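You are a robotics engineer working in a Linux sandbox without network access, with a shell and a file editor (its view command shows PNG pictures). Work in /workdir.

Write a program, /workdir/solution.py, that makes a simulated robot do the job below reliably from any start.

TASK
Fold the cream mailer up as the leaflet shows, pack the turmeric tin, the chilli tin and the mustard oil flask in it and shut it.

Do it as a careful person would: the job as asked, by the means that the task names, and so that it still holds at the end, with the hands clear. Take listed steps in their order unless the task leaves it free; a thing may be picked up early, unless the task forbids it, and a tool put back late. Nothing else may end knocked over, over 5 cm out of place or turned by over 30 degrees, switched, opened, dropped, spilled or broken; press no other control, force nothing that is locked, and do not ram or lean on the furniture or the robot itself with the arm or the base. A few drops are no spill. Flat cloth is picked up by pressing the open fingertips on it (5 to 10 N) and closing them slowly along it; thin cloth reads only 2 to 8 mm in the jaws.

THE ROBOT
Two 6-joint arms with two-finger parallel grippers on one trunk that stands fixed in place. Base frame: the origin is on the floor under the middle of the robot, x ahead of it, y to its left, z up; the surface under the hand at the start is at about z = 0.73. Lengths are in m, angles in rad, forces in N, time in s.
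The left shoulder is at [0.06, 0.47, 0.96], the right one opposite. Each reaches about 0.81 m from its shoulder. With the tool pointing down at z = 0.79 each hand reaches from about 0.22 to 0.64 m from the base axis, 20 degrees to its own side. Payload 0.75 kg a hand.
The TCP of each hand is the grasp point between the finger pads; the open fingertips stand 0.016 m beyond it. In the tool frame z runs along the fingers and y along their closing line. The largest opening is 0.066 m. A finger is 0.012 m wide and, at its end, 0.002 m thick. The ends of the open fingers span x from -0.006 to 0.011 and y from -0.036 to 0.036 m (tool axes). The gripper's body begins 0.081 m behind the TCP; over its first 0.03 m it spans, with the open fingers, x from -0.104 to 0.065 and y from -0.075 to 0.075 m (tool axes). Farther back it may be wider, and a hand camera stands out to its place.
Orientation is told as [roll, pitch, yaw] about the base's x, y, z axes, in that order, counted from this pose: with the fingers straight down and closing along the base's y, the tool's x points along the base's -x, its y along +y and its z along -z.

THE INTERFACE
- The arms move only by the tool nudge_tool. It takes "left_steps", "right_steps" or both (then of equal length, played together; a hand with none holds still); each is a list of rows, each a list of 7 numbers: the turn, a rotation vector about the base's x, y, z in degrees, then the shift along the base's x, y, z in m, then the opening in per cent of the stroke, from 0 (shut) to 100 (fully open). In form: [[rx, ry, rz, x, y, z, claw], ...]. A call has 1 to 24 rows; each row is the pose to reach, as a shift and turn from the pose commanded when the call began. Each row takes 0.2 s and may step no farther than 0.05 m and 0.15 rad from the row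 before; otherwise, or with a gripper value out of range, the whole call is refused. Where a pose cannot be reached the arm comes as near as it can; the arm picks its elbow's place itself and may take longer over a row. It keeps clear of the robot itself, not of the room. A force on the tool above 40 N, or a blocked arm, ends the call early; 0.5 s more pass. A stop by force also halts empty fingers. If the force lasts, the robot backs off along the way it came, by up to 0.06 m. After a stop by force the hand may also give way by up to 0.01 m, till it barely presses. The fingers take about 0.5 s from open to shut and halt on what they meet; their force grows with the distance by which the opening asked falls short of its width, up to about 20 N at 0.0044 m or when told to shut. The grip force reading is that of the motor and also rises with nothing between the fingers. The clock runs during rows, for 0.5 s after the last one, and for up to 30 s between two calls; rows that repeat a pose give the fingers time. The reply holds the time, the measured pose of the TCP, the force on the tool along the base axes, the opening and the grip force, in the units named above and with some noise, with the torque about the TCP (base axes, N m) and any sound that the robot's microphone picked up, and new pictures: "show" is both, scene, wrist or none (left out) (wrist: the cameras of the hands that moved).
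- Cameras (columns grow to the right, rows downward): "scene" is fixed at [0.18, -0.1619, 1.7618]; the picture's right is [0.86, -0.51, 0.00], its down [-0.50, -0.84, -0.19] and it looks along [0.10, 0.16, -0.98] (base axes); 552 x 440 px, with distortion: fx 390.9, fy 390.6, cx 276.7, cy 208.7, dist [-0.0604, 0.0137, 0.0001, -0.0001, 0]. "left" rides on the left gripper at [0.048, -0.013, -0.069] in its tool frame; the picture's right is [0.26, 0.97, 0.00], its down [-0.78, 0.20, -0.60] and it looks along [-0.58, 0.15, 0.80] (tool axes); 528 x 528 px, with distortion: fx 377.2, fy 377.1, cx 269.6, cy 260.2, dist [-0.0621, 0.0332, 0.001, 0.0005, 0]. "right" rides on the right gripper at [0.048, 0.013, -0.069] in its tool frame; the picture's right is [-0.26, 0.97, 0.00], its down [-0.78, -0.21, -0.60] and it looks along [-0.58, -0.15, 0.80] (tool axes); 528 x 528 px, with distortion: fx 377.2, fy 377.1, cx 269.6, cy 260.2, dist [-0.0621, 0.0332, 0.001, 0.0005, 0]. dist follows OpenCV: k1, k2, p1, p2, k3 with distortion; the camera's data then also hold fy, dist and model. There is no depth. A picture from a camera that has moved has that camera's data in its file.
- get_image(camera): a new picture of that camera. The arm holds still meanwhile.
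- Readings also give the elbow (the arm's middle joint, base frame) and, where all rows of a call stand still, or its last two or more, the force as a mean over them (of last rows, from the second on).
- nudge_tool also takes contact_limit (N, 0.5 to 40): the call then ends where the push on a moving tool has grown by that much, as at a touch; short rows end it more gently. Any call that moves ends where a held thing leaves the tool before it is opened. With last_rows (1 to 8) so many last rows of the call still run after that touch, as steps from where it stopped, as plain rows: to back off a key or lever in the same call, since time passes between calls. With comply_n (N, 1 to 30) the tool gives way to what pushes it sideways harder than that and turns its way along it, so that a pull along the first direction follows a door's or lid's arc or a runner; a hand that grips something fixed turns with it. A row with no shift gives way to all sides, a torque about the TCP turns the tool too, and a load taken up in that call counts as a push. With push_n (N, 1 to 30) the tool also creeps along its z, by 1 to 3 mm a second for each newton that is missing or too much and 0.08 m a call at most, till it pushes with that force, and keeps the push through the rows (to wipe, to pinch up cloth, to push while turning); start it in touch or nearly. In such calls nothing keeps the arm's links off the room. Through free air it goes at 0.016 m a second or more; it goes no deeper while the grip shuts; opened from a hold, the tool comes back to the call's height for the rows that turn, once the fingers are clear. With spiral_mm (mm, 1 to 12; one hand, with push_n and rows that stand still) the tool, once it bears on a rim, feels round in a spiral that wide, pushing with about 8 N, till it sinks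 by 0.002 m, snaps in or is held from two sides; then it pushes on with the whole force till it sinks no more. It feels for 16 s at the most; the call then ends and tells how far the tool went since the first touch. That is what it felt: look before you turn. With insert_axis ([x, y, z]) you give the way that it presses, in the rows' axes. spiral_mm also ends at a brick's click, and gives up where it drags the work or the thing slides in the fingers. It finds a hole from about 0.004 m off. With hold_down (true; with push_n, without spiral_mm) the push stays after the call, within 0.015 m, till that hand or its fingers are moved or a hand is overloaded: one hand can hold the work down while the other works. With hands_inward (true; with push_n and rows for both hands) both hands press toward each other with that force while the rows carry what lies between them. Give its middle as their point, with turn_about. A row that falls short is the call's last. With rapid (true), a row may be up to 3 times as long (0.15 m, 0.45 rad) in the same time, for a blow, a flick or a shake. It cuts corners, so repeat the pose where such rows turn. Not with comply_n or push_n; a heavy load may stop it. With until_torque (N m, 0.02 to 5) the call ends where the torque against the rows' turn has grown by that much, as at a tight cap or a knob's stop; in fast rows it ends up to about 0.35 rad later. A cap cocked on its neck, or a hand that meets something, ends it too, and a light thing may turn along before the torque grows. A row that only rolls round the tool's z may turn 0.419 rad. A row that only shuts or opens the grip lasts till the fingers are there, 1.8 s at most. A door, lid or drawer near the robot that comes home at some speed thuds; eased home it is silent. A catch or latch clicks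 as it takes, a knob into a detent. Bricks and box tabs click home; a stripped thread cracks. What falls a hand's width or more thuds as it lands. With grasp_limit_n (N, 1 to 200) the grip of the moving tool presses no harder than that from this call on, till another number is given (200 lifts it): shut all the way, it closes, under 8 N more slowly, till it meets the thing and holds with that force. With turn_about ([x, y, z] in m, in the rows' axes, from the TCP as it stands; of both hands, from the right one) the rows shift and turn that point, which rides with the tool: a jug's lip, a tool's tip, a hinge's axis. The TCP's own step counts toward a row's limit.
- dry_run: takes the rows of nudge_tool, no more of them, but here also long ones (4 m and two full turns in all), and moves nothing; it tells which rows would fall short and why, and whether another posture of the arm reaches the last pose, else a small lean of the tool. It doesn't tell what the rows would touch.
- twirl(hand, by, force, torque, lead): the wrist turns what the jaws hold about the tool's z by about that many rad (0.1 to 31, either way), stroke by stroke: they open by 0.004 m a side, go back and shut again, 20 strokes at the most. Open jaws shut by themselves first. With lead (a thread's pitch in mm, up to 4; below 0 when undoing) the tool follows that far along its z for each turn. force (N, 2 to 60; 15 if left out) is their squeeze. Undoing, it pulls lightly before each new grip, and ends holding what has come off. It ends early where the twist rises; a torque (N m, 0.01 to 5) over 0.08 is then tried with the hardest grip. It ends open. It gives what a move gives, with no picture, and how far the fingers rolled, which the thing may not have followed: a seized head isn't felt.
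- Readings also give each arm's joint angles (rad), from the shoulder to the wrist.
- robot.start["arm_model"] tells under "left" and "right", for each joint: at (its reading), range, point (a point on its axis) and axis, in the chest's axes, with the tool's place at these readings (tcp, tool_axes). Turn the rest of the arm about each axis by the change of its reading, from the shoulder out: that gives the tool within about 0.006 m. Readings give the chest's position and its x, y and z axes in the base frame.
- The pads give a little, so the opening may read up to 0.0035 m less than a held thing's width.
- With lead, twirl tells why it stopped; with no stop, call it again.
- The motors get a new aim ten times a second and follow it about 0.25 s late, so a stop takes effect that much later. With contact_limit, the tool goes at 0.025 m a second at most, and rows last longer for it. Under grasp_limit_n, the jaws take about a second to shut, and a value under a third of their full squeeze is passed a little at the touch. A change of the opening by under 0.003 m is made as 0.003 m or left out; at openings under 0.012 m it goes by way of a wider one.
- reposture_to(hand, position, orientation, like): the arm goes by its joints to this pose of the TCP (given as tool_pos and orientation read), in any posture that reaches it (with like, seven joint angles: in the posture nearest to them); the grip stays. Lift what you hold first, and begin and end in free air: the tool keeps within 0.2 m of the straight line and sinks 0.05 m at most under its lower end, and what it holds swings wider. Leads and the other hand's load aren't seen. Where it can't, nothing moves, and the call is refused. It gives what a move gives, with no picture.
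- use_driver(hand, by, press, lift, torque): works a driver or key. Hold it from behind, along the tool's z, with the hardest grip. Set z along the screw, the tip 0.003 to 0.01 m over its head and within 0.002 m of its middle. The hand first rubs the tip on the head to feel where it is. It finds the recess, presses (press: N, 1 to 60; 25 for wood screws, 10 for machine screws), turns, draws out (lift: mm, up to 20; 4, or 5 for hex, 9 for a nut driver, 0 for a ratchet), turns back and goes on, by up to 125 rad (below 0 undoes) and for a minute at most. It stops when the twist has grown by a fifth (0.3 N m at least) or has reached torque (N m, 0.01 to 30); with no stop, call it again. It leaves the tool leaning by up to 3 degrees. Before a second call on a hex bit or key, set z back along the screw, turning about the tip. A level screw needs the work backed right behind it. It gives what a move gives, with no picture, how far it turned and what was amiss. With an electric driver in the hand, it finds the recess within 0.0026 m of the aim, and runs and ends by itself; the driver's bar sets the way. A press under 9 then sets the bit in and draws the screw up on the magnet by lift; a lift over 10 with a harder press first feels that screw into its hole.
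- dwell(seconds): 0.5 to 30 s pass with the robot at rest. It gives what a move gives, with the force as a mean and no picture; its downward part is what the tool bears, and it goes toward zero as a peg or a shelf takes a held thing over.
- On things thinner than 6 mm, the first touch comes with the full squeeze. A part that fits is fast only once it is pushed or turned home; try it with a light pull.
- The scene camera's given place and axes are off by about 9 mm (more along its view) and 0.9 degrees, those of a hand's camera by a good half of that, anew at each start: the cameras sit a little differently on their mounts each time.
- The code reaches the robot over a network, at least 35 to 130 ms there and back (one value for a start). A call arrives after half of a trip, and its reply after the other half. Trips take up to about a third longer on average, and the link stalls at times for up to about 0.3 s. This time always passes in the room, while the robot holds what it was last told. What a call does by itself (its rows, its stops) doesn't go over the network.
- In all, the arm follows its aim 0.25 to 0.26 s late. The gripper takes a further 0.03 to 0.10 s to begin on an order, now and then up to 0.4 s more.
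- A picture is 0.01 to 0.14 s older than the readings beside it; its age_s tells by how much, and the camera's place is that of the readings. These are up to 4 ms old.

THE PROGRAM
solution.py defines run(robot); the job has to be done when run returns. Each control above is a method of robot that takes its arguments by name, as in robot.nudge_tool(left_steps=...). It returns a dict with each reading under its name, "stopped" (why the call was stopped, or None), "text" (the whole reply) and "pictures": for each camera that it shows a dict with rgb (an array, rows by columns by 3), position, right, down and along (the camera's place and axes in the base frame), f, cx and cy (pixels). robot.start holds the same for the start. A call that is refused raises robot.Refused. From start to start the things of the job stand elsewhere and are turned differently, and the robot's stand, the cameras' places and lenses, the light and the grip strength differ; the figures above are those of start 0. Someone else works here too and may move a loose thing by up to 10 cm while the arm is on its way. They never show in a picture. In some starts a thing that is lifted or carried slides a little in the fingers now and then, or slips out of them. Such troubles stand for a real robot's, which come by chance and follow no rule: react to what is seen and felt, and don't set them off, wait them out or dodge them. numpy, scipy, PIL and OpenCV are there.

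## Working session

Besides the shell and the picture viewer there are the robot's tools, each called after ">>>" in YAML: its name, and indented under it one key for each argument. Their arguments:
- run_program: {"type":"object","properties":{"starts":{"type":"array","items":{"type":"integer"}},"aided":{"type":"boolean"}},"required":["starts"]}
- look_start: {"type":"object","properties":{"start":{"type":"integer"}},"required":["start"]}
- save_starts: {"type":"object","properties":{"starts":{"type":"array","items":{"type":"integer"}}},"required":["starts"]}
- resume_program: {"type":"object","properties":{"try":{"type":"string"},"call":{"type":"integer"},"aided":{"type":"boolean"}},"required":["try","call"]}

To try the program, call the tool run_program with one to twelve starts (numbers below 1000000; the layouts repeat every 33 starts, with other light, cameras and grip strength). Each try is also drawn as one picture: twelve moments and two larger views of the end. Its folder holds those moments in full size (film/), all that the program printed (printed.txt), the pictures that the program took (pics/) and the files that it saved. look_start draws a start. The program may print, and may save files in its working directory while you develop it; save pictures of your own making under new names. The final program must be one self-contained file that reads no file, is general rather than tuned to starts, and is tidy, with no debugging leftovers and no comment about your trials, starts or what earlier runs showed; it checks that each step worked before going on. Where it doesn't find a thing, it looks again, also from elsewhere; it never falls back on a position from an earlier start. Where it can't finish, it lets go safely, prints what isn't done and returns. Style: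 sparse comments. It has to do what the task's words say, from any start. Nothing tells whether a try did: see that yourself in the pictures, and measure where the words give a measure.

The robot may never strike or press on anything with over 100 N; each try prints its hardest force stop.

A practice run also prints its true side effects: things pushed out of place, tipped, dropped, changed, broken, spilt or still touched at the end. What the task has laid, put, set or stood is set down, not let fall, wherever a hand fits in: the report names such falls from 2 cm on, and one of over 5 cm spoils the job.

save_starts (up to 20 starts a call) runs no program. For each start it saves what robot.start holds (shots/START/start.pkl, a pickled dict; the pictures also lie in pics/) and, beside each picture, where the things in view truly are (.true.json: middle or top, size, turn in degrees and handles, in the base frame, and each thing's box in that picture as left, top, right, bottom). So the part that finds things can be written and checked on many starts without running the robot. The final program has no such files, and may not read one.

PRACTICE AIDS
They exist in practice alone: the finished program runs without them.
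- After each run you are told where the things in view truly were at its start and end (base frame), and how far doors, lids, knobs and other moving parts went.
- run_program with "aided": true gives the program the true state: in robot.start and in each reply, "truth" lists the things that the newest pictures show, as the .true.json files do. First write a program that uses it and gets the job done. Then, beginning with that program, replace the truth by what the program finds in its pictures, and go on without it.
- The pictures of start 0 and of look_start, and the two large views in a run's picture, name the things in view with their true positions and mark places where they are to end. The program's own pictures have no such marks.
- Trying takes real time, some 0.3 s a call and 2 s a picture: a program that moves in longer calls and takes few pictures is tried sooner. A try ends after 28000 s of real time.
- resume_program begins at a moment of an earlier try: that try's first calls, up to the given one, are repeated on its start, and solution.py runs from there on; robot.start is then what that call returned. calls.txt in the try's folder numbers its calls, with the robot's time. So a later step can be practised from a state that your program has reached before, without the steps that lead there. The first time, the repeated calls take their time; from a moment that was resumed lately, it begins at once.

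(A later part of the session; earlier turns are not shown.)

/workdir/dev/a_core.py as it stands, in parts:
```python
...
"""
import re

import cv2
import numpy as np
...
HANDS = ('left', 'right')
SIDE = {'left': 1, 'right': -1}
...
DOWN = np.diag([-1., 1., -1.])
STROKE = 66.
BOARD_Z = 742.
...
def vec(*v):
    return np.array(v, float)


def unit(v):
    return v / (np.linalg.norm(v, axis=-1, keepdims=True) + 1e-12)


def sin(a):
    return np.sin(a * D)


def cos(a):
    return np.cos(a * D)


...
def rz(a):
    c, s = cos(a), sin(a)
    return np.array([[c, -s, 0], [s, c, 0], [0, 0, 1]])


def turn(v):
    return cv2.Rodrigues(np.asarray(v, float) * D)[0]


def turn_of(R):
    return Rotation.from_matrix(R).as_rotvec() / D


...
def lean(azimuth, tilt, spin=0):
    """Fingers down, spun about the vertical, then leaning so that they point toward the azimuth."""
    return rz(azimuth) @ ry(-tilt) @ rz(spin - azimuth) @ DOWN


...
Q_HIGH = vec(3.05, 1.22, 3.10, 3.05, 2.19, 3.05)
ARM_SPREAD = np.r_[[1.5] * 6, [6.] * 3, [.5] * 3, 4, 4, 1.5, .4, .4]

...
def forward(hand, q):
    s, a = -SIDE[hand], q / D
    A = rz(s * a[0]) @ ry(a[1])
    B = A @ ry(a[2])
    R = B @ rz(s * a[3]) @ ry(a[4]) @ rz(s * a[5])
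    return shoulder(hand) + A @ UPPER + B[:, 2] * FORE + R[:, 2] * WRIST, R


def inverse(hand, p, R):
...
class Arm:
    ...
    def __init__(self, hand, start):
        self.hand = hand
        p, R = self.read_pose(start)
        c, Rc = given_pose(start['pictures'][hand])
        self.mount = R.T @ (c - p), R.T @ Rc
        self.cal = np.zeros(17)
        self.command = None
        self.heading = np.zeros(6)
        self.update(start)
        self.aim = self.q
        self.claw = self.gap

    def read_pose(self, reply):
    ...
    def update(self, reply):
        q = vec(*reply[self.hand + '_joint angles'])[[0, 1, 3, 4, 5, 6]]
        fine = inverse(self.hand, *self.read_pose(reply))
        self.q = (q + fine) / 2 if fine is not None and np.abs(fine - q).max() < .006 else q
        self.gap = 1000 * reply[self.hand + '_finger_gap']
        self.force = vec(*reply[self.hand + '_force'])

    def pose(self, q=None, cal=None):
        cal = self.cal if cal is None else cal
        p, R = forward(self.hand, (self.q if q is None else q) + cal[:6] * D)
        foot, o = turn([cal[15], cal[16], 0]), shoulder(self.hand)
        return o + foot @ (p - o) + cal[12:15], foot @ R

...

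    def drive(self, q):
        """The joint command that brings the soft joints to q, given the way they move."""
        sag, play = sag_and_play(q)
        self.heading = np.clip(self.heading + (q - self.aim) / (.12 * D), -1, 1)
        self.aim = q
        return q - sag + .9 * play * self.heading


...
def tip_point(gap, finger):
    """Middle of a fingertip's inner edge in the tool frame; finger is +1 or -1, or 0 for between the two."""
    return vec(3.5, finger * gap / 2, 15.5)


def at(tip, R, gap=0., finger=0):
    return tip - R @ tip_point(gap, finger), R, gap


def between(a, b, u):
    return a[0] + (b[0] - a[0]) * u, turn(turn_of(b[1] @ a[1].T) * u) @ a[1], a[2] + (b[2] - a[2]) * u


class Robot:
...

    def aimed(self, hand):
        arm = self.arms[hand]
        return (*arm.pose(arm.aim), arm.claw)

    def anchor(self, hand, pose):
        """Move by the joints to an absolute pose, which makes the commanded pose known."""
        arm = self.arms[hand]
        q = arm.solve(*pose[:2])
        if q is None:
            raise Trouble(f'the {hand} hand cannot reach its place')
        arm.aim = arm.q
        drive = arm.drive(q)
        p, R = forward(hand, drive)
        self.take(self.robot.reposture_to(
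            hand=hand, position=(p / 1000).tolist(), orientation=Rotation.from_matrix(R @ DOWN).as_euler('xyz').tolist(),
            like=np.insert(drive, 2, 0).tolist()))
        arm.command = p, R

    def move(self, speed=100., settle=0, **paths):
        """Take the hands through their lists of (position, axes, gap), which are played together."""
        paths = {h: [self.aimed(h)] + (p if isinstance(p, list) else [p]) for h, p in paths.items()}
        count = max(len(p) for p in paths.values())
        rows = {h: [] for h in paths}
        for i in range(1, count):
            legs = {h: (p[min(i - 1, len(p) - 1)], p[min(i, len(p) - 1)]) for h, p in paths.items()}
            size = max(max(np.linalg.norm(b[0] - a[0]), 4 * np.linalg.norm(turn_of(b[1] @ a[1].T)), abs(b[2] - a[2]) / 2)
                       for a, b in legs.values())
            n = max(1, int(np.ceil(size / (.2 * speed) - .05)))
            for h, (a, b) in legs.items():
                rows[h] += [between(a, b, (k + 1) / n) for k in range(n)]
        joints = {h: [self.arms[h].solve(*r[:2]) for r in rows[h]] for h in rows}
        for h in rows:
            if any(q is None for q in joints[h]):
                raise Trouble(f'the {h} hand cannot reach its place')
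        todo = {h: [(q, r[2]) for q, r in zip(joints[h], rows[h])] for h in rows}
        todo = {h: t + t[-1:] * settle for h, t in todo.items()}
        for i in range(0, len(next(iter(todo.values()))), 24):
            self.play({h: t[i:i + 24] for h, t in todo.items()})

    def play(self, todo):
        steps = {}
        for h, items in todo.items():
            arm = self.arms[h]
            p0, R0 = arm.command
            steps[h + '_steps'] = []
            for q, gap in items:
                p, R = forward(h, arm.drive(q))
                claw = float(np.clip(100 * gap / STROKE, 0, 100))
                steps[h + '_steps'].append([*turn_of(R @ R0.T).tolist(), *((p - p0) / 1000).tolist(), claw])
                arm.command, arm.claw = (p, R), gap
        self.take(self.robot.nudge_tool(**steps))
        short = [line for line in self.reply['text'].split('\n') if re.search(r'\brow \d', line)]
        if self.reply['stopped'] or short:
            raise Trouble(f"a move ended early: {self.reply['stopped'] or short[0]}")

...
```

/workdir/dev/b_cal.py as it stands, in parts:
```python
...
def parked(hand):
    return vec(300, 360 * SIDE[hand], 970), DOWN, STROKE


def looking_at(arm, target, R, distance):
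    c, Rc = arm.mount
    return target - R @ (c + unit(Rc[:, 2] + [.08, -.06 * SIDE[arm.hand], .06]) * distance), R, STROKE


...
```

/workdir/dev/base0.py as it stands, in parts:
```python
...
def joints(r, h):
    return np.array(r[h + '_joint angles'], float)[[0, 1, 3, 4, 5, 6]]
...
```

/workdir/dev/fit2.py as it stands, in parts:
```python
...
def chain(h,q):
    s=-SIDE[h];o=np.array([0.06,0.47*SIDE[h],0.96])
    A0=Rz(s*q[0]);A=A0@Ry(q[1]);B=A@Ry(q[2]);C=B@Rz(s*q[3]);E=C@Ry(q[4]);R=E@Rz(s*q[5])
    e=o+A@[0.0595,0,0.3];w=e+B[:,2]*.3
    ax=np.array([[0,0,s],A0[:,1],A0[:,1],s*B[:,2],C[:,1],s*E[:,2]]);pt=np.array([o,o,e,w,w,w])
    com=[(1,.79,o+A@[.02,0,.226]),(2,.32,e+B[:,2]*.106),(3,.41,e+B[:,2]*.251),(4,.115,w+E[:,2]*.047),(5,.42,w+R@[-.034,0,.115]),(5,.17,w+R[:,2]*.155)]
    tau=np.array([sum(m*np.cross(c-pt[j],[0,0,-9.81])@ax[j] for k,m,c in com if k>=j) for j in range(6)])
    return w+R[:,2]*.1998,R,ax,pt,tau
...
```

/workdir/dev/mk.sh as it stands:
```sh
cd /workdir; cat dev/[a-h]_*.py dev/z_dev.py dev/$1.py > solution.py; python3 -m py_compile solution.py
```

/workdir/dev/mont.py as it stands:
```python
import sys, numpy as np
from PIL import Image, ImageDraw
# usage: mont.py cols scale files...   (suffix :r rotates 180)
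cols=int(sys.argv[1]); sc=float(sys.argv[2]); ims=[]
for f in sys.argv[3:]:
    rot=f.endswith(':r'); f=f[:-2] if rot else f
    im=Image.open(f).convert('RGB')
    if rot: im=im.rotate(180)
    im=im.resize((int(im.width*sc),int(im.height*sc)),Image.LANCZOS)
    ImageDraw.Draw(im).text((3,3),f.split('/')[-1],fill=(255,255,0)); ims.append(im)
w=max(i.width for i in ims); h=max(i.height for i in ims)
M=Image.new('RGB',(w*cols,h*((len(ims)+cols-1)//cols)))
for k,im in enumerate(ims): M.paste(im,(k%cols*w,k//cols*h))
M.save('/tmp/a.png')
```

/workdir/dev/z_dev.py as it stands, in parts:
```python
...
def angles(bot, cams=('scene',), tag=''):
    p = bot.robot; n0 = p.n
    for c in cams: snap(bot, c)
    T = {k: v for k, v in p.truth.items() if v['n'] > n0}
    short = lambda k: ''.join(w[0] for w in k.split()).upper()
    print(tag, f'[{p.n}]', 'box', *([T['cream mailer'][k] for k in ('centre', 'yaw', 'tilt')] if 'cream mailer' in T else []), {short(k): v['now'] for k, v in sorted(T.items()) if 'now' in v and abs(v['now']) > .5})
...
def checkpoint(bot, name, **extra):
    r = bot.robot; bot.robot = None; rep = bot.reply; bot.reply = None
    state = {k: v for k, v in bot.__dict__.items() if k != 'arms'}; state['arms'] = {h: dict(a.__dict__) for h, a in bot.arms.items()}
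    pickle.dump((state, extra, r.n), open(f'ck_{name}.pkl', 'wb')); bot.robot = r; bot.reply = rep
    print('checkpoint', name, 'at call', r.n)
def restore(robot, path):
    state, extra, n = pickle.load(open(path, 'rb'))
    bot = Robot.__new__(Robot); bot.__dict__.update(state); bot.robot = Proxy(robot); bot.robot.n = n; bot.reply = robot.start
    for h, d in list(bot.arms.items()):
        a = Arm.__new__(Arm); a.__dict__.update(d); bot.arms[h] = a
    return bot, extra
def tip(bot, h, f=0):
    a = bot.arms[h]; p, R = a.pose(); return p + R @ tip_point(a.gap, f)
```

>>> run_program:
  starts: [0]
  aided: true

```text
start 0: the program ran to its end; ended at 48 s after 33 calls; force stops 0; side effects: none; picture: runs/006_start0/film.png
truly, at the start (base frame, m): cream mailer middle [0.348, -0.02, 0.743], turned -90.0 degrees; turmeric tin middle [0.337, 0.279, 0.755], turned 24.0 degrees; cream mailer inside top [0.352, -0.02, 0.744], turned -90.0 degrees; chilli tin middle [0.468, 0.283, 0.755], turned 62.0 degrees; mustard oil flask middle [0.382, -0.343, 0.752], turned 34.0 degrees; cream mailer left inner wall middle [0.348, 0.153, 0.743], turned to -0.0 degrees (shut 90.0, open 0.0); cream mailer left wall top middle [0.348, 0.125, 0.743], turned to -0.0 degrees (shut 90.0, open 0.0); cream mailer left outer wall middle [0.348, 0.097, 0.743], turned to 0.0 degrees (shut 90.0, open 0.0); cream mailer right outer wall middle [0.348, -0.137, 0.743], turned to 0.0 degrees (shut 90.0, open 0.0); cream mailer left front ear middle [0.273, 0.09, 0.743], turned to -0.0 degrees (shut 90.0, open 0.0); cream mailer right wall top middle [0.348, -0.165, 0.743], turned to -0.0 degrees (shut 90.0, open 0.0); cream mailer right front ear middle [0.273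, -0.13, 0.743], turned to -0.0 degrees (shut 90.0, open 0.0); cream mailer right inner wall middle [0.348, -0.193, 0.743], turned to -0.0 degrees (shut 90.0, open 0.0); cream mailer right back ear middle [0.423, -0.13, 0.743], turned to 0.0 degrees (shut 90.0, open 0.0); cream mailer left back ear middle [0.423, 0.09, 0.743], turned to 0.0 degrees (shut 90.0, open 0.0); cream mailer front wall middle [0.271, -0.02, 0.743], turned to 0.0 degrees (shut 90.0, open 0.0)
truly, at the end (base frame, m): cream mailer middle [0.348, -0.02, 0.743], turned -90.0 degrees; turmeric tin middle [0.337, 0.279, 0.755], turned 24.0 degrees; cream mailer inside top [0.352, -0.02, 0.744], turned -90.0 degrees; chilli tin middle [0.468, 0.283, 0.755], turned 62.0 degrees; mustard oil flask middle [0.382, -0.343, 0.752], turned 34.0 degrees; cream mailer right inner wall middle [0.348, -0.193, 0.743], turned to -0.0 degrees (shut 90.0, open 0.0); cream mailer right wall top middle [0.348, -0.165, 0.743], turned to -0.0 degrees (shut 90.0, open 0.0); cream mailer left inner wall middle [0.348, 0.153, 0.743], turned to -0.0 degrees (shut 90.0, open 0.0); cream mailer right outer wall middle [0.348, -0.137, 0.743], turned to 0.0 degrees (shut 90.0, open 0.0); cream mailer right front ear middle [0.273, -0.13, 0.743], turned to -0.0 degrees (shut 90.0, open 0.0); cream mailer left wall top middle [0.348, 0.125, 0.743], turned to -0.0 degrees (shut 90.0, open 0.0); cream mailer right back ear middle [0.423, -0.13, 0.743], turned to 0.0 degrees (shut 90.0, open 0.0); cream mailer left outer wall middle [0.348, 0.097, 0.743], turned to 0.0 degrees (shut 90.0, open 0.0); cream mailer left front ear middle [0.273, 0.09, 0.743], turned to -0.0 degrees (shut 90.0, open 0.0); red towel middle [0.571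, 0.478, 0.755], its own corners [[0.664, 0.406, 0.731], [0.557, 0.498, 0.731], [0.521, 0.412, 0.731], [0.652, 0.522, 0.731]], 21% lying open; cream mailer left back ear middle [0.423, 0.09, 0.743], turned to 0.0 degrees (shut 90.0, open 0.0)
truly, parts that move: cream mailer left inner wall turns from 90 (shut) to 0 (open) degrees: -0 at the start, -0 to -0 on the way, -0 at the end; cream mailer left wall top turns from 90 (shut) to 0 (open) degrees: -0 at the start, -0 to -0 on the way, -0 at the end; cream mailer left outer wall turns from 90 (shut) to 0 (open) degrees: 0 at the start, 0 to 0 on the way, 0 at the end; cream mailer right outer wall turns from 90 (shut) to 0 (open) degrees: 0 at the start, 0 to 0 on the way, 0 at the end; cream mailer left front ear turns from 90 (shut) to 0 (open) degrees: -0 at the start, -0 to -0 on the way, -0 at the end; cream mailer right wall top turns from 90 (shut) to 0 (open) degrees: -0 at the start, -0 to -0 on the way, -0 at the end; cream mailer right front ear turns from 90 (shut) to 0 (open) degrees: -0 at the start, -0 to -0 on the way, -0 at the end; cream mailer right inner wall turns from 90 (shut) to 0 (open) degrees: -0 at the start, -0 to -0 on the way, -0 at the end
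calibration [345.56 -18.56   0.27] [0.8 0.4 0.9 0.9 2.2 1.5 1.5 0.4 0.8 1.2 0.4 1.6 1.  0.8] [-0.6 -0.1  0.1  1.1  1.4 -0.8 -6.5 -3.5 -1.9 -0.3 -0.4  0.1  0.5  2.   0.5  0.2 -0.1] [ 0.  -0.2  0.2  0.9 -0.6  0.1  0.9  2.2 -3.2  0.   0.2  0.   0.  -1.6  0.2 -0.1  0. ]
1.5473646509999999
checkpoint cal at call 33
```

```bash
cd /workdir; cat > dev/e5.py <<'EOF'
def run(robot):
    bot, ex = restore(robot, '/workdir/runs/006_start0/ck_cal.pkl'); place = ex['place']
    B = lambda x, y, z: rz(place[2]) @ vec(x, y, z) + [place[0], place[1], BOARD_Z]
    iB = lambda p: rz(place[2]).T @ (p - [place[0], place[1], BOARD_Z])
    def st(tag): print(tag, 'L', iB(tip(bot, 'left')), bot.arms['left'].force, 'R', iB(tip(bot, 'right', -1)), bot.arms['right'].force)
    RL = lean(-90, 20, 0); RR = lean(90, 45, 0)
    bot.move(left=[at(B(0, 60, 80), RL), at(B(0, 60, 10), RL)], right=[at(B(25, -212, 80), RR, 66, -1), at(B(25, -212, 10), RR, 66, -1)], settle=2); st('above')
    for z in (0, -10, -20):
        bot.move(left=at(B(0, 60, z), RL), speed=40, settle=1); st(f'left z {z}')
    for z in (2, -2, -6):
        bot.move(right=at(B(25, -212, z), RR, 66, -1), speed=40, settle=1); st(f'right z {z}')
    angles(bot, ['right'])
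    for y in (-202, -197, -192, -187, -180):
        bot.move(right=at(B(25, y, -6), RR, 66, -1), speed=25, settle=1); st(f'right y {y}')
        angles(bot, ['right'])
    for a in (10, 20, 30):
        bot.move(right=at(B(25, -91 - 89 * cos(a), 89 * sin(a)), RR, 66, -1), speed=40, settle=1); st(f'right a {a}')
        angles(bot, ['right'])
    bot.move(right=[at(B(25, -220, 50), RR, 66, -1)], speed=40, settle=1)
    angles(bot, ['right', 'scene'])
EOF
sh dev/mk.sh e5
```

```text
(no output)
```

>>> resume_program:
  try: "006_start0"
  call: 33
  aided: true

```text
start 0: the program crashed; ended at 64 s after 15 calls; force stops 1, the hardest at 40 N; side effects: kit board is still touched; kit box is still touched; kit box right inner is still touched; picture: runs/007_start0/film.png
truly, at the start (base frame, m): cream mailer middle [0.348, -0.02, 0.743], turned -90.0 degrees; turmeric tin middle [0.337, 0.279, 0.755], turned 24.0 degrees; cream mailer inside top [0.352, -0.02, 0.744], turned -90.0 degrees; chilli tin middle [0.468, 0.283, 0.755], turned 62.0 degrees; mustard oil flask middle [0.382, -0.343, 0.752], turned 34.0 degrees; cream mailer left inner wall middle [0.348, 0.153, 0.743], turned to -0.0 degrees (shut 90.0, open 0.0); cream mailer left wall top middle [0.348, 0.125, 0.743], turned to -0.0 degrees (shut 90.0, open 0.0); cream mailer left outer wall middle [0.348, 0.097, 0.743], turned to 0.0 degrees (shut 90.0, open 0.0); cream mailer right outer wall middle [0.348, -0.137, 0.743], turned to 0.0 degrees (shut 90.0, open 0.0); cream mailer left front ear middle [0.273, 0.09, 0.743], turned to -0.0 degrees (shut 90.0, open 0.0); cream mailer right wall top middle [0.348, -0.165, 0.743], turned to -0.0 degrees (shut 90.0, open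 0.0); cream mailer right front ear middle [0.273, -0.13, 0.743], turned to -0.0 degrees (shut 90.0, open 0.0); cream mailer right inner wall middle [0.348, -0.193, 0.743], turned to -0.0 degrees (shut 90.0, open 0.0); cream mailer right back ear middle [0.423, -0.13, 0.743], turned to 0.0 degrees (shut 90.0, open 0.0); cream mailer left back ear middle [0.423, 0.09, 0.743], turned to 0.0 degrees (shut 90.0, open 0.0); cream mailer front wall middle [0.271, -0.02, 0.743], turned to 0.0 degrees (shut 90.0, open 0.0)
truly, at the end (base frame, m): cream mailer middle [0.354, -0.026, 0.743], turned -89.0 degrees; turmeric tin middle [0.337, 0.279, 0.755], turned 24.0 degrees; cream mailer inside top [0.358, -0.026, 0.744], turned -89.0 degrees; chilli tin middle [0.468, 0.283, 0.755], turned 62.0 degrees; mustard oil flask middle [0.382, -0.343, 0.752], turned 34.0 degrees; cream mailer right inner wall middle [0.357, -0.199, 0.749], turned to 1.6 degrees (shut 90.0, open 0.0); cream mailer right wall top middle [0.356, -0.172, 0.746], turned to 2.0 degrees (shut 90.0, open 0.0); cream mailer left outer wall middle [0.352, 0.091, 0.743], turned to 0.0 degrees (shut 90.0, open 0.0); cream mailer right outer wall middle [0.356, -0.143, 0.744], turned to 3.2 degrees (shut 90.0, open 0.0); blue styling board middle [0.413, -0.02, 0.736], turned -90.0 degrees; cream mailer left wall top middle [0.352, 0.119, 0.743], turned to -0.0 degrees (shut 90.0, open 0.0); cream mailer right back ear middle [0.431, -0.136, 0.743], turned to 0.1 degrees (shut 90.0, open 0.0); cream mailer left back ear middle [0.427, 0.085, 0.743], turned to 0.1 degrees (shut 90.0, open 0.0); cream mailer left front ear middle [0.277, 0.083, 0.743], turned to 0.1 degrees (shut 90.0, open 0.0); cream mailer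 back wall middle [0.431, -0.025, 0.743], turned to 0.0 degrees (shut 90.0, open 0.0); cream mailer front wall middle [0.277, -0.028, 0.743], turned to 0.2 degrees (shut 90.0, open 0.0)
truly, parts that move: cream mailer left inner wall turns from 90 (shut) to 0 (open) degrees: -0 at the start, -0 to -0 on the way, -0 at the end; cream mailer left wall top turns from 90 (shut) to 0 (open) degrees: -0 at the start, -0 to -0 on the way, -0 at the end; cream mailer left outer wall turns from 90 (shut) to 0 (open) degrees: 0 at the start, 0 to 0 on the way, 0 at the end; cream mailer right outer wall turns from 90 (shut) to 0 (open) degrees: 0 at the start, 0 to 3.2 on the way, 3.2 at the end; cream mailer left front ear turns from 90 (shut) to 0 (open) degrees: -0 at the start, -0 to 0.1 on the way, 0.1 at the end; cream mailer right wall top turns from 90 (shut) to 0 (open) degrees: -0 at the start, -0 to 2 on the way, 2 at the end; cream mailer right front ear turns from 90 (shut) to 0 (open) degrees: -0 at the start, -0 to -0 on the way, -0 at the end; cream mailer right inner wall turns from 90 (shut) to 0 (open) degrees: -0 at the start, -0 to 1.7 on the way, 1.6 at the end
above L [-0.33 58.7  12.5 ] [ 0.7 -0.9  1.7] R [  26.73 -212.34    9.27] [-3.4 -2.   1.5]
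left z 0 L [ 0.31 57.73  3.1 ] [ 0.9 -0.1  2.7] R [  27.06 -212.45    9.28] [-1.7 -0.2  1.9]
left z -10 L [ 0.92 55.98  2.59] [-3.7  5.1 10.6] R [  27.31 -212.39    9.33] [-1.9 -1.2  1.5]
left z -20 L [ 3.85 51.38  2.66] [-8.4 11.9 22.4] R [  27.84 -212.46    9.31] [-1.8 -0.1  1. ]
right z 2 L [ 4.16 50.9   2.93] [-7.1 12.5 23.2] R [  26.44 -212.81    1.69] [-2.3 -1.3  2.3]
right z -2 L [ 4.36 50.86  2.45] [-7.4 11.7 22.8] R [  28.18 -211.48    1.63] [-5.8 -4.4 11.4]
right z -6 L [ 4.56 50.91  2.3 ] [-6.4 12.  22.4] R [  29.59 -210.45    1.35] [-8.7 -5.5 18.2]
 [41] box [0.352, -0.026, 0.743] -90.0 0 {}
right y -202 L [ 4.86 50.5   2.59] [-8.1 13.1 24. ] R [  35.96 -205.71    1.53] [-1.3 -9.1 16.2]
 [43] box [0.352, -0.027, 0.743] -90.0 0 {}
right y -197 L [ 5.36 50.78  2.59] [-7.7 14.6 24. ] R [  39.05 -205.8     1.35] [ -1.6 -16.7  19.7]
 [45] box [0.352, -0.027, 0.743] -90.0 0 {}
right y -192 L [ 5.51 50.88  2.59] [-9.1 15.9 25.2] R [  41.63 -205.33    1.25] [ -1.7 -21.8  19.6]
 [47] box [0.353, -0.026, 0.743] -90.0 0 {}
  NOTE 48 nudge_tool ['stops so far: 1, the hardest at 40 N', 'stopped in row 2 (right hand): the force on the tool passed its limit at 40 N (the readings are from after the stop); the commanded pose is now the measured one']
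Traceback (most recent call last):
  File "solution.py", line 543, in run
    bot.move(right=at(B(25, y, -6), RR, 66, -1), speed=25, settle=1); st(f'right y {y}')
    ~~~~~~~~^^^^^^^^^^^^^^^^^^^^^^^^^^^^^^^^^^^^^^^^^^^^^^^^^^^^^^^^
  File "solution.py", line 387, in move
    self.play({h: t[i:i + 24] for h, t in todo.items()})
    ~~~~~~~~~^^^^^^^^^^^^^^^^^^^^^^^^^^^^^^^^^^^^^^^^^^^
  File "solution.py", line 403, in play
    raise Trouble(f"a move ended early: {self.reply['stopped'] or short[0]}")
<run_path>.Trouble: a move ended early: stopped in row 2 (right hand): the force on the tool passed its limit at 40 N (the readings are from after the stop); the commanded pose is now the measured one
```

```bash
cd /workdir; P=runs/007_start0; ls $P/pics $P/film | tr '\n' ' '; python3 dev/mont.py 3 1 $(ls $P/pics/*_right.png | tail -4 | sed 's/$/:r/') $P/film/11*
```

```text
runs/007_start0/film: 00_0s.png 01_6s.png 02_12s.png 03_21s.png 04_26s.png 05_32s.png 06_43s.png 07_48s.png 08_53s.png 09_58s.png 10_64s.png 11_64s.png  runs/007_start0/pics: 052_right.json 052_right.png 054_right.json 054_right.png 056_right.json 056_right.png 058_right.json 058_right.png 
```

View /tmp/a.png

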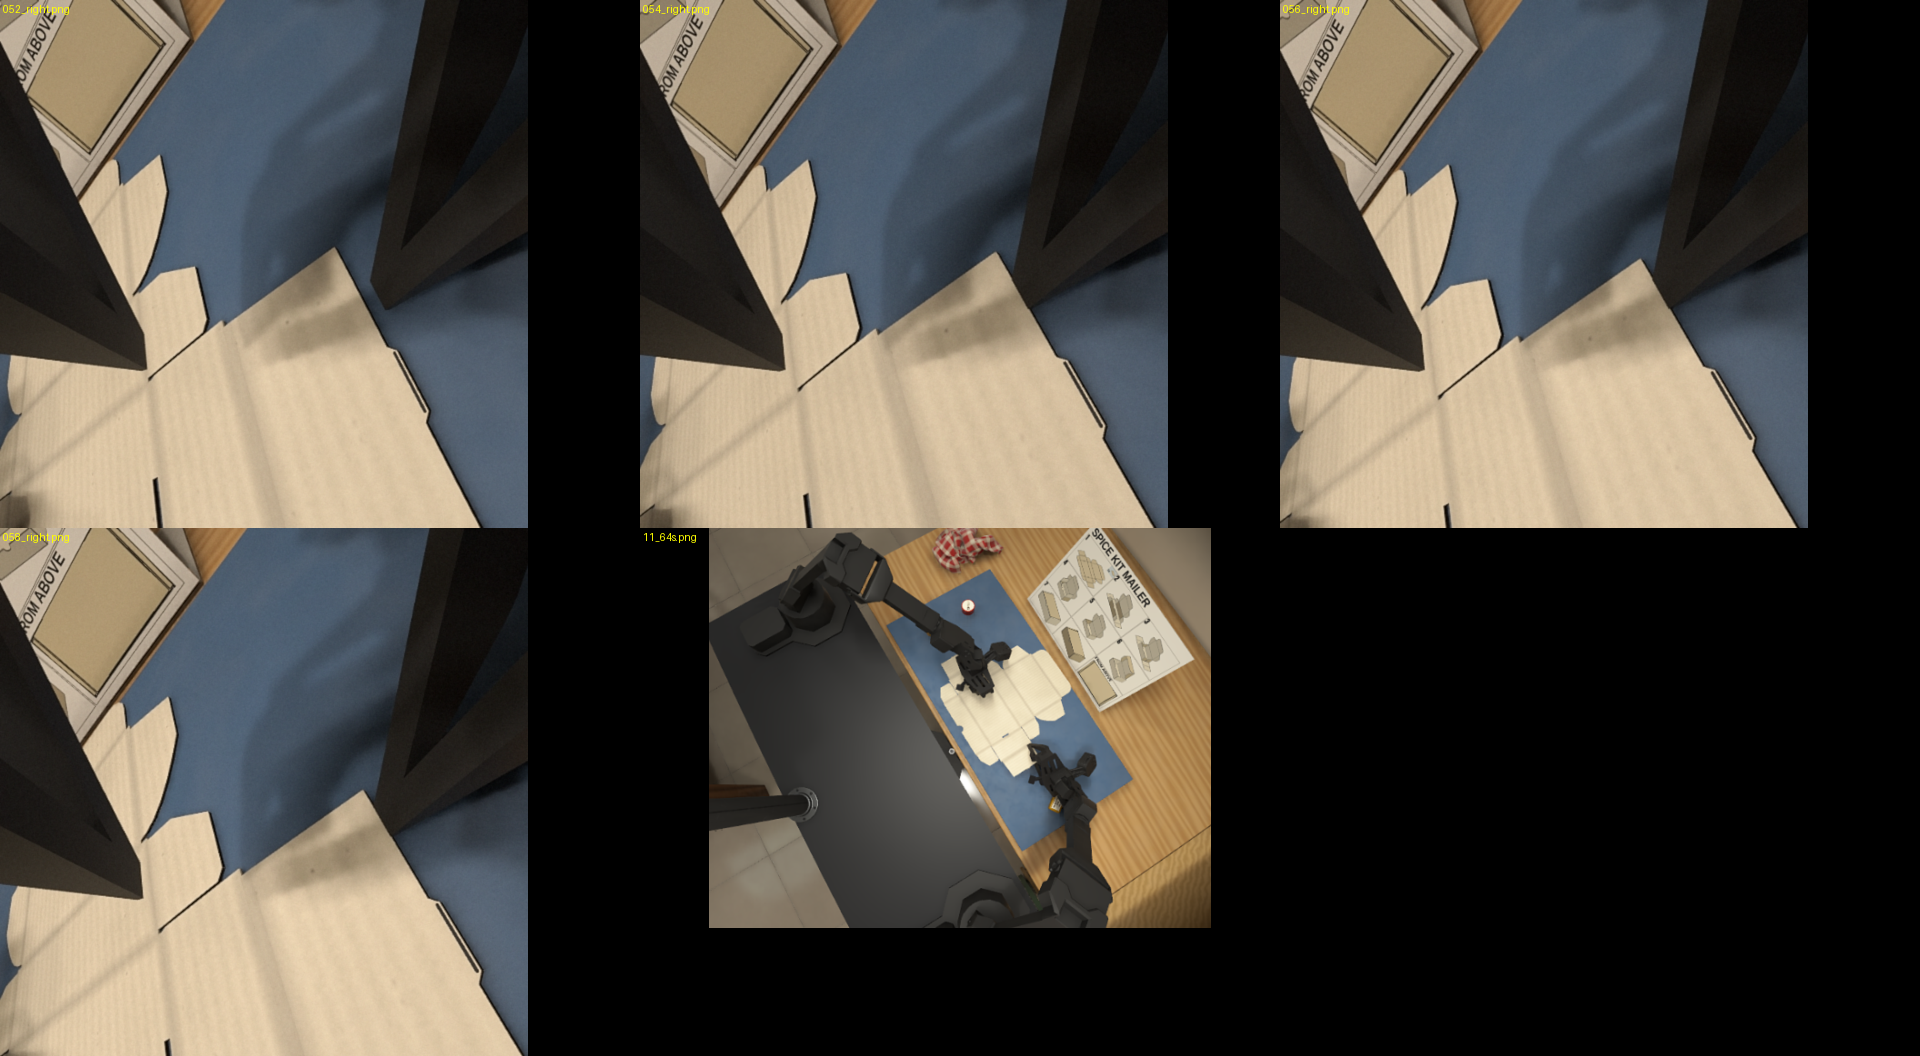

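```bash
cd /workdir; cat > /tmp/t.py <<'EOF'
exec(open('dev/fit2.py').read().split("if __name__=='__main__':\n  for st")[0])
L,C=pickle.load(open('runs/005_start0/log.pkl','rb'))
for h in SIDE:
    T=[];E=[];G=[]
    for r,c in zip(L[2:90],C[2:90]):
        q=joints(r,h);p,R,ax,pt,tau=chain(h,q);F=np.array(r[h+'_force']);M=np.array(r[h+'_ft_torque'])
        T.append([ax[j]@(np.cross(p-pt[j],F)+M) for j in range(6)]);E.append(q-ik(h,*c[h]));G.append(tau)
    T=np.array(T);E=np.array(E);G=np.array(G)
    for j in range(6):
        A=np.c_[E[:,j],G[:,j],np.ones(len(E))];x=np.linalg.lstsq(A,T[:,j],rcond=None)[0]
        print(h,j,x.round(2),(A@x-T[:,j]).std().round(2),T[:,j].std().round(2), 'inv',(T[:,j].var()/np.cov(T[:,j],E[:,j])[0,1]).round(1))
EOF
python3 /tmp/t.py
```

```text
left 0 [31.41  0.   -0.04] 0.22 0.24 inv 158.0
left 1 [ 2.03 -0.13  0.77] 0.4 0.41 inv 228.8
left 2 [134.69   0.21  -1.29] 0.56 1.15 inv 176.4
left 3 [ 2.72 -0.07 -0.03] 0.1 0.11 inv 136.8
left 4 [-40.47   0.72  -0.05] 0.54 0.6 inv -252.8
left 5 [-0.48 -0.07 -0.01] 0.03 0.03 inv -66.6
right 0 [15.1  0.   0. ] 0.23 0.24 inv 301.7
right 1 [ 7.08  0.16 -0.87] 0.36 0.4 inv 95.1
right 2 [137.83   0.11  -1.03] 0.6 1.1 inv 194.8
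right 3 [ 3.28 -0.06 -0.02] 0.09 0.09 inv 124.7
right 4 [-42.3    0.57  -0.04] 0.57 0.62 inv -279.7
right 5 [ 0.23  0.07 -0.  ] 0.03 0.03 inv 120.2
```

```bash
cd /workdir; cat >> dev/z_dev.py <<'EOF'
_take = Robot.take
def _logged_take(self, reply):
    _take(self, reply)
    with open('joints.pkl', 'ab') as f:
        pickle.dump({h: (a.q, None if a.command is None else inverse(h, *a.command), a.aim, a.force, reply[h + '_ft_torque'], a.gap, reply[h + '_grip_force']) for h, a in self.arms.items()}, f)
Robot.take = _logged_take
EOF
cat > dev/e6.py <<'EOF'
def run(robot):
    bot, ex = restore(robot, '/workdir/runs/006_start0/ck_cal.pkl'); place = ex['place']
    B = lambda x, y, z: rz(place[2]) @ vec(x, y, z) + [place[0], place[1], BOARD_Z]
    for (x, y, az, t, sp) in [(100, 190, 0, 0, 0), (-60, 220, -90, 25, 0), (40, 225, 0, -15, 60)]:
        P = lambda dx, dy, z: {h: at(B(x + dx, SIDE[h] * (y + dy), z), lean(az * SIDE[h], t, sp * SIDE[h])) for h in HANDS}
        bot.move(**P(0, 0, 80)); bot.move(**P(0, 0, 5), settle=1)
        for d in [(0, 0, -3), (0, 0, -7), (0, 0, -11), (6, 0, -11), (-6, 0, -11), (0, 6, -11), (0, -6, -11), (-8, 8, -11), (6, 6, -11), (-6, -6, -11), (0, 0, -8), (0, 0, -4), (0, 0, 5), (0, 0, 80)]:
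            bot.move(**P(*d), settle=2, speed=50)
EOF
sh dev/mk.sh e6
```

```text
(no output)
```

>>> resume_program:
  try: "006_start0"
  call: 33

```text
start 0: the program crashed; ended at 79 s after 22 calls; force stops 1, the hardest at 40 N; side effects: kit board is still touched; picture: runs/008_start0/film.png
truly, at the start (base frame, m): cream mailer middle [0.348, -0.02, 0.743], turned -90.0 degrees; turmeric tin middle [0.337, 0.279, 0.755], turned 24.0 degrees; cream mailer inside top [0.352, -0.02, 0.744], turned -90.0 degrees; chilli tin middle [0.468, 0.283, 0.755], turned 62.0 degrees; mustard oil flask middle [0.382, -0.343, 0.752], turned 34.0 degrees; cream mailer left inner wall middle [0.348, 0.153, 0.743], turned to -0.0 degrees (shut 90.0, open 0.0); cream mailer left wall top middle [0.348, 0.125, 0.743], turned to -0.0 degrees (shut 90.0, open 0.0); cream mailer left outer wall middle [0.348, 0.097, 0.743], turned to 0.0 degrees (shut 90.0, open 0.0); cream mailer right outer wall middle [0.348, -0.137, 0.743], turned to 0.0 degrees (shut 90.0, open 0.0); cream mailer left front ear middle [0.273, 0.09, 0.743], turned to -0.0 degrees (shut 90.0, open 0.0); cream mailer right wall top middle [0.348, -0.165, 0.743], turned to -0.0 degrees (shut 90.0, open 0.0); cream mailer right front ear middle [0.273, -0.13, 0.743], turned to -0.0 degrees (shut 90.0, open 0.0); cream mailer right inner wall middle [0.348, -0.193, 0.743], turned to -0.0 degrees (shut 90.0, open 0.0); cream mailer right back ear middle [0.423, -0.13, 0.743], turned to 0.0 degrees (shut 90.0, open 0.0); cream mailer left back ear middle [0.423, 0.09, 0.743], turned to 0.0 degrees (shut 90.0, open 0.0); cream mailer front wall middle [0.271, -0.02, 0.743], turned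 to 0.0 degrees (shut 90.0, open 0.0)
truly, at the end (base frame, m): cream mailer middle [0.348, -0.02, 0.743], turned -90.0 degrees; turmeric tin middle [0.337, 0.279, 0.755], turned 24.0 degrees; cream mailer inside top [0.352, -0.02, 0.744], turned -90.0 degrees; chilli tin middle [0.468, 0.283, 0.755], turned 62.0 degrees; mustard oil flask middle [0.382, -0.343, 0.752], turned 34.0 degrees; cream mailer right inner wall middle [0.348, -0.193, 0.743], turned to 0.0 degrees (shut 90.0, open 0.0); cream mailer left inner wall middle [0.348, 0.153, 0.743], turned to 0.0 degrees (shut 90.0, open 0.0); cream mailer right wall top middle [0.348, -0.165, 0.743], turned to 0.0 degrees (shut 90.0, open 0.0); cream mailer left wall top middle [0.348, 0.125, 0.743], turned to 0.0 degrees (shut 90.0, open 0.0); cream mailer right front ear middle [0.273, -0.13, 0.743], turned to 0.0 degrees (shut 90.0, open 0.0); cream mailer left front ear middle [0.273, 0.09, 0.743], turned to -0.0 degrees (shut 90.0, open 0.0); cream mailer right outer wall middle [0.348, -0.137, 0.743], turned to 0.0 degrees (shut 90.0, open 0.0); cream mailer left outer wall middle [0.348, 0.097, 0.743], turned to 0.0 degrees (shut 90.0, open 0.0); cream mailer right back ear middle [0.423, -0.13, 0.743], turned to 0.0 degrees (shut 90.0, open 0.0); cream mailer left back ear middle [0.423, 0.09, 0.743], turned to 0.0 degrees (shut 90.0, open 0.0); cream mailer front wall middle [0.271, -0.02, 0.743], turned to 0.0 degrees (shut 90.0, open 0.0)
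truly, parts that move: cream mailer left inner wall turns from 90 (shut) to 0 (open) degrees: -0 at the start, -0 to -0 on the way, 0 at the end; cream mailer left wall top turns from 90 (shut) to 0 (open) degrees: -0 at the start, -0 to -0 on the way, 0 at the end; cream mailer left outer wall turns from 90 (shut) to 0 (open) degrees: 0 at the start, 0 to 0 on the way, 0 at the end; cream mailer right outer wall turns from 90 (shut) to 0 (open) degrees: 0 at the start, 0 to 0 on the way, 0 at the end; cream mailer left front ear turns from 90 (shut) to 0 (open) degrees: -0 at the start, -0 to -0 on the way, -0 at the end; cream mailer right wall top turns from 90 (shut) to 0 (open) degrees: -0 at the start, -0 to -0 on the way, 0 at the end; cream mailer right front ear turns from 90 (shut) to 0 (open) degrees: -0 at the start, -0 to -0 on the way, 0 at the end; cream mailer right inner wall turns from 90 (shut) to 0 (open) degrees: -0 at the start, -0 to -0 on the way, 0 at the end
  NOTE 55 nudge_tool ['stops so far: 1, the hardest at 40 N', 'stopped in row 3 (right hand): the force on the tool passed its limit at 40 N (the readings are from after the stop); the commanded pose is now the measured one']
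Traceback (most recent call last):
  File "solution.py", line 543, in run
    bot.move(**P(*d), settle=2, speed=50)
    ~~~~~~~~^^^^^^^^^^^^^^^^^^^^^^^^^^^^^
  File "solution.py", line 387, in move
    self.play({h: t[i:i + 24] for h, t in todo.items()})
    ~~~~~~~~~^^^^^^^^^^^^^^^^^^^^^^^^^^^^^^^^^^^^^^^^^^^
  File "solution.py", line 403, in play
    raise Trouble(f"a move ended early: {self.reply['stopped'] or short[0]}")
<run_path>.Trouble: a move ended early: stopped in row 3 (right hand): the force on the tool passed its limit at 40 N (the readings are from after the stop); the commanded pose is now the measured one
```

```bash
cd /workdir; cat > dev/stiff.py <<'EOF'
import sys
exec(open('dev/fit2.py').read().split("if __name__=='__main__':\n  for st")[0])
def load(f):
    out=[];f=open(f,'rb')
    while True:
        try: out.append(pickle.load(f))
        except EOFError: return out
L=load('runs/008_start0/joints.pkl')[:-1]
T=[];E=[];G=[]
for r in L:
  for h in SIDE:
    q,qc,aim,F,M,gap,gf=r[h];p,R,ax,pt,tau=chain(h,q)
    T.append([ax[j]@(np.cross(p-pt[j],F)+M) for j in range(6)]);E.append(q-qc);G.append(tau)
    if h=='right': print(F,((q-qc)/D).round(2),np.round(T[-1],2),((fk(h,q)[0]-fk(h,aim)[0])*1000).round(1))
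T=np.array(T);E=np.array(E);G=np.array(G)
for j in range(6):
    A=np.c_[E[:,j],np.ones(len(E))];x=np.linalg.lstsq(A,T[:,j],rcond=None)[0]
    print(j,x.round(2),(A@x-T[:,j]).std().round(2),T[:,j].std().round(2), 'inv',(T[:,j].var()/np.cov(T[:,j],E[:,j])[0,1]).round(1))
EOF
python3 dev/stiff.py
```

```text
[-3.6 -3.1 -0.5] [ 0.08  0.24  0.93  0.   -0.47  0.08] [-0.3   0.67  1.62 -0.09  0.8   0.03] [-1.   1.   0.4]
[0.2 0.9 1.3] [ 0.05  0.24 -0.02 -0.04  0.43  0.16] [ 0.3  -0.6  -0.42  0.11  0.01 -0.  ] [-0.7  0.9  1.7]
[-2.5 -1.2  8.5] [ 0.05  0.02  0.02 -0.04  0.7   0.16] [ 0.18 -3.26 -0.7   0.05  0.74  0.01] [-0.9  0.8  3.4]
[-6.8 -4.1 13. ] [ 0.05 -0.43  0.08 -0.04  1.18  0.16] [ 0.19 -4.25  0.37  0.08  1.85 -0.01] [-0.9  0.7  7.1]
[-13.9  -9.4  22.1] [ 0.03 -0.91  0.13 -0.01  1.6   0.12] [ 0.01 -6.7   1.78  0.01  3.67 -0.04] [-0.3  1.  11.3]
[-12.6  -5.4  18.9] [ 0.54 -0.88  0.67  0.24  1.14  0.39] [ 1.15 -5.98  1.11  0.41  2.98  0.04] [-1.8  2.9 11.2]
[6.7 2.7 5. ] [-0.49  1.34 -0.62  0.09  0.08 -0.44] [-0.7  -3.69 -3.84 -0.2  -1.33  0.  ] [ 8.8  2.5 11.7]
[-6.5  0.6 11.8] [ 0.72 -0.62  0.01  0.44  0.2   0.3 ] [ 1.94 -4.54 -0.75  0.69  0.99  0.01] [ 2.8  8.4 11.6]
[-11.5 -11.2  17.6] [-0.65 -0.77  0.44 -0.13  1.18 -0.7 ] [-1.29 -4.99  2.23 -0.45  3.34 -0.1 ] [ 3.7 -3.5 11.2]
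[6.3 5.6 5.5] [ 0.33  1.15 -0.3   0.03 -0.23  0.25] [ 0.52 -4.17 -4.5   0.18 -1.61  0.03] [ 6.2  5.5 11.6]
[-16.1  -5.8  19.1] [ 0.65 -0.97  0.83  0.5   0.85 -0.04] [ 1.89 -5.48  2.25  0.68  3.49 -0.  ] [-2.5  4.4 11.2]
[ 4.8 -0.4  6.5] [-0.7   1.28 -0.42 -0.49  0.61 -0.07] [-1.4  -3.63 -2.77 -0.59 -0.55 -0.04] [ 8.2 -1.8 11.6]
[-2.6 -1.6 -0.6] [ 0.15  1.4   0.21 -0.04  0.19  0.26] [ 0.06  0.75  1.19  0.06  0.47 -0.01] [ 5.   2.7 11. ]
[ 1.3  0.5 -2.1] [ 0.14  1.9   0.1  -0.06 -0.12  0.29] [-0.13  0.62 -0.14 -0.04 -0.37 -0.01] [4.7 2.4 7.1]
[ 3.9  2.2 -2.3] [ 0.13  2.59  0.04 -0.02 -0.23  0.22] [-0.17  0.08 -1.32 -0.03 -1.02  0.01] [3.  1.2 1.3]
[-0.7  0.3 -2.8] [ 0.05  2.54  0.52 -0.01 -0.17  0.04] [ 0.25  1.2   0.71  0.12 -0.09  0.05] [ 1.2 -0.9 -0.3]
[ 3.   1.2 -1.5] [ 0.27  1.51  0.   -0.46 -0.04  0.58] [-0.3   0.14 -0.93  0.01 -0.49 -0.06] [ 0.1 -0.4 -0.8]
[-2.3 -1.5  1.7] [ 0.07  0.21  0.34 -0.54  0.21  0.25] [ 0.24  0.05  1.04 -0.19  0.38 -0.03] [-0.3 -1.  -0.8]
[-7.5 -5.4 16.3] [-0.09 -0.46  0.58 -0.07  0.5   0.11] [ 0.54 -3.11  1.96 -0.26  1.64  0.02] [2.5 1.  3.6]
[ -8.2 -10.   24.2] [-0.06 -1.22  0.58 -1.13  0.66  1.13] [-0.29 -4.92  2.24 -0.39  1.73  0.  ] [3.4 1.9 7.5]
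[-12.9 -13.4  34.5] [-0.07 -1.93  0.61 -1.43  0.83  1.42] [-0.02 -7.03  3.34 -0.51  2.64  0.04] [ 4.8  3.3 11.5]
0 [121.15   0.05] 0.35 0.82 inv 145.7
1 [88.52 -3.23] 1.69 2.63 inv 147.9
2 [219.32  -0.88] 0.91 1.93 inv 274.5
3 [27.75  0.02] 0.23 0.31 inv 59.7
4 [141.22  -0.07] 1.02 1.55 inv 242.1
5 [ 2.43 -0.01] 0.03 0.04 inv 11.0
```

```bash
cd /workdir; python3 - <<'EOF'
s=open('dev/a_core.py').read()
s=s.replace("ARM_SPREAD =","STIFFNESS = vec(150, 250, 230, 40, 130, 10)\nARM_SPREAD =")
s=s.replace('''    def drive(self, q):''','''    def give(self, q, point, force):
        """The joints' deflection under a force that the hand exerts at a point."""
        p, R = self.pose(q)
        local = R.T @ (point - p)
        moved = [self.pose(q + dq) for dq in np.eye(6) * 1e-4]
        return np.array([(m[0] + m[1] @ local - point) @ force for m in moved]) * 10 / STIFFNESS

    def drive(self, q):''')
s=s.replace('''def at(tip, R, gap=0., finger=0):
    return tip - R @ tip_point(gap, finger), R, gap


def between(a, b, u):
    return a[0] + (b[0] - a[0]) * u, turn(turn_of(b[1] @ a[1].T) * u) @ a[1], a[2] + (b[2] - a[2]) * u
''','''Pose = namedtuple('Pose', 'p R gap push finger', defaults=(STROKE, np.zeros(3), 0))


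def at(tip, R, gap=0., finger=0, push=(0, 0, 0)):
    return Pose(tip - R @ tip_point(gap, finger), R, gap, vec(*push), finger)


def between(a, b, u):
    p, gap, push, finger = (a[i] + (b[i] - a[i]) * u for i in (0, 2, 3, 4))
    return Pose(p, turn(turn_of(b.R @ a.R.T) * u) @ a.R, gap, push, finger)
''')
s=s.replace("import re\n","import re\nfrom collections import namedtuple\n")
s=s.replace('''    def aimed(self, hand):
        arm = self.arms[hand]
        return (*arm.pose(arm.aim), arm.claw)
''','''    def aimed(self, hand):
        arm = self.arms[hand]
        return Pose(*arm.pose(arm.goal), arm.claw, arm.push, arm.finger)
''')
s=s.replace('''        self.aim = self.q
        self.claw = self.gap
''','''        self.aim = self.goal = self.q
        self.claw, self.push, self.finger = self.gap, np.zeros(3), 0
''')
s=s.replace('''        arm.aim = arm.q
        drive = arm.drive(q)
''','''        arm.aim, arm.goal, arm.push = arm.q, q, np.zeros(3)
        drive = arm.drive(q)
''')
s=s.replace("todo = {h: [(q, r[2]) for q, r in zip(joints[h], rows[h])] for h in rows}","todo = {h: list(zip(joints[h], rows[h])) for h in rows}")
s=s.replace('''            for q, gap in items:
                p, R = forward(h, arm.drive(q))
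                claw = float(np.clip(100 * gap / STROKE, 0, 100))
''','''            for q, row in items:
                give = arm.give(q, row.p + row.R @ tip_point(row.gap, row.finger), row.push) if row.push.any() else 0
                p, R = forward(h, arm.drive(q + give))
                claw = float(np.clip(100 * row.gap / STROKE, 0, 100))
''')
s=s.replace("arm.command, arm.claw = (p, R), gap","arm.command, arm.goal, arm.claw, arm.push, arm.finger = (p, R), q, row.gap, row.push, row.finger")
open('dev/a_core.py','w').write(s)
s=open('dev/b_cal.py').read()
s=s.replace("return vec(300, 360 * SIDE[hand], 970), DOWN, STROKE","return Pose(vec(300, 360 * SIDE[hand], 970), DOWN)")
s=s.replace("return target - R @ (c + unit(Rc[:, 2] + [.08, -.06 * SIDE[arm.hand], .06]) * distance), R, STROKE","return Pose(target - R @ (c + unit(Rc[:, 2] + [.08, -.06 * SIDE[arm.hand], .06]) * distance), R)")
open('dev/b_cal.py','w').write(s)
s=open('dev/z_dev.py').read()
s=s.replace("a.__dict__.update(d); bot","a.__dict__.update(dict(goal=d['aim'], push=np.zeros(3), finger=0)); a.__dict__.update(d); bot")
open('dev/z_dev.py','w').write(s)
EOF
cat > dev/e5.py <<'EOF'
def run(robot):
    bot, ex = restore(robot, '/workdir/runs/006_start0/ck_cal.pkl'); place = ex['place']
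    B = lambda x, y, z: rz(place[2]) @ vec(x, y, z) + [place[0], place[1], BOARD_Z]
    iB = lambda p: rz(place[2]).T @ (p - [place[0], place[1], BOARD_Z])
    def st(tag): print(tag, 'L', iB(tip(bot, 'left')), bot.arms['left'].force, 'R', iB(tip(bot, 'right', -1)), bot.arms['right'].force)
    RL = lean(-90, 20, 0); RR = lean(90, 45, 0)
    bot.move(left=[at(B(10, 60, 80), RL), at(B(10, 60, 10), RL)], right=[at(B(25, -207, 80), RR, 66, -1), at(B(25, -207, 10), RR, 66, -1)], settle=2); st('above')
    bot.move(left=[at(B(10, 60, 2), RL), at(B(10, 60, 2), RL, push=(0, 0, -10))], right=at(B(25, -207, .8), RR, 66, -1), speed=25, settle=1); st('down')
    for y in (-200, -196):
        bot.move(right=at(B(25, y, .8), RR, 66, -1), speed=15, settle=1); st(f'right y {y}')
    for a in (3, 6, 10, 15, 20, 30, 40):
        bot.move(right=at(B(25, -91 - 104 * cos(a), .8 + 104 * sin(a)), RR, 66, -1), speed=30, settle=1); st(f'right a {a}')
        angles(bot, ['right'])
    bot.move(right=[at(B(25, -220, 70), RR, 66, -1)], speed=40, settle=1)
    angles(bot, ['right', 'scene'])
    bot.robot.dwell(seconds=10)
    angles(bot, ['right', 'scene'])
    checkpoint(bot, 'a', place=place)
EOF
sh dev/mk.sh e5
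```

```text
(no output)
```

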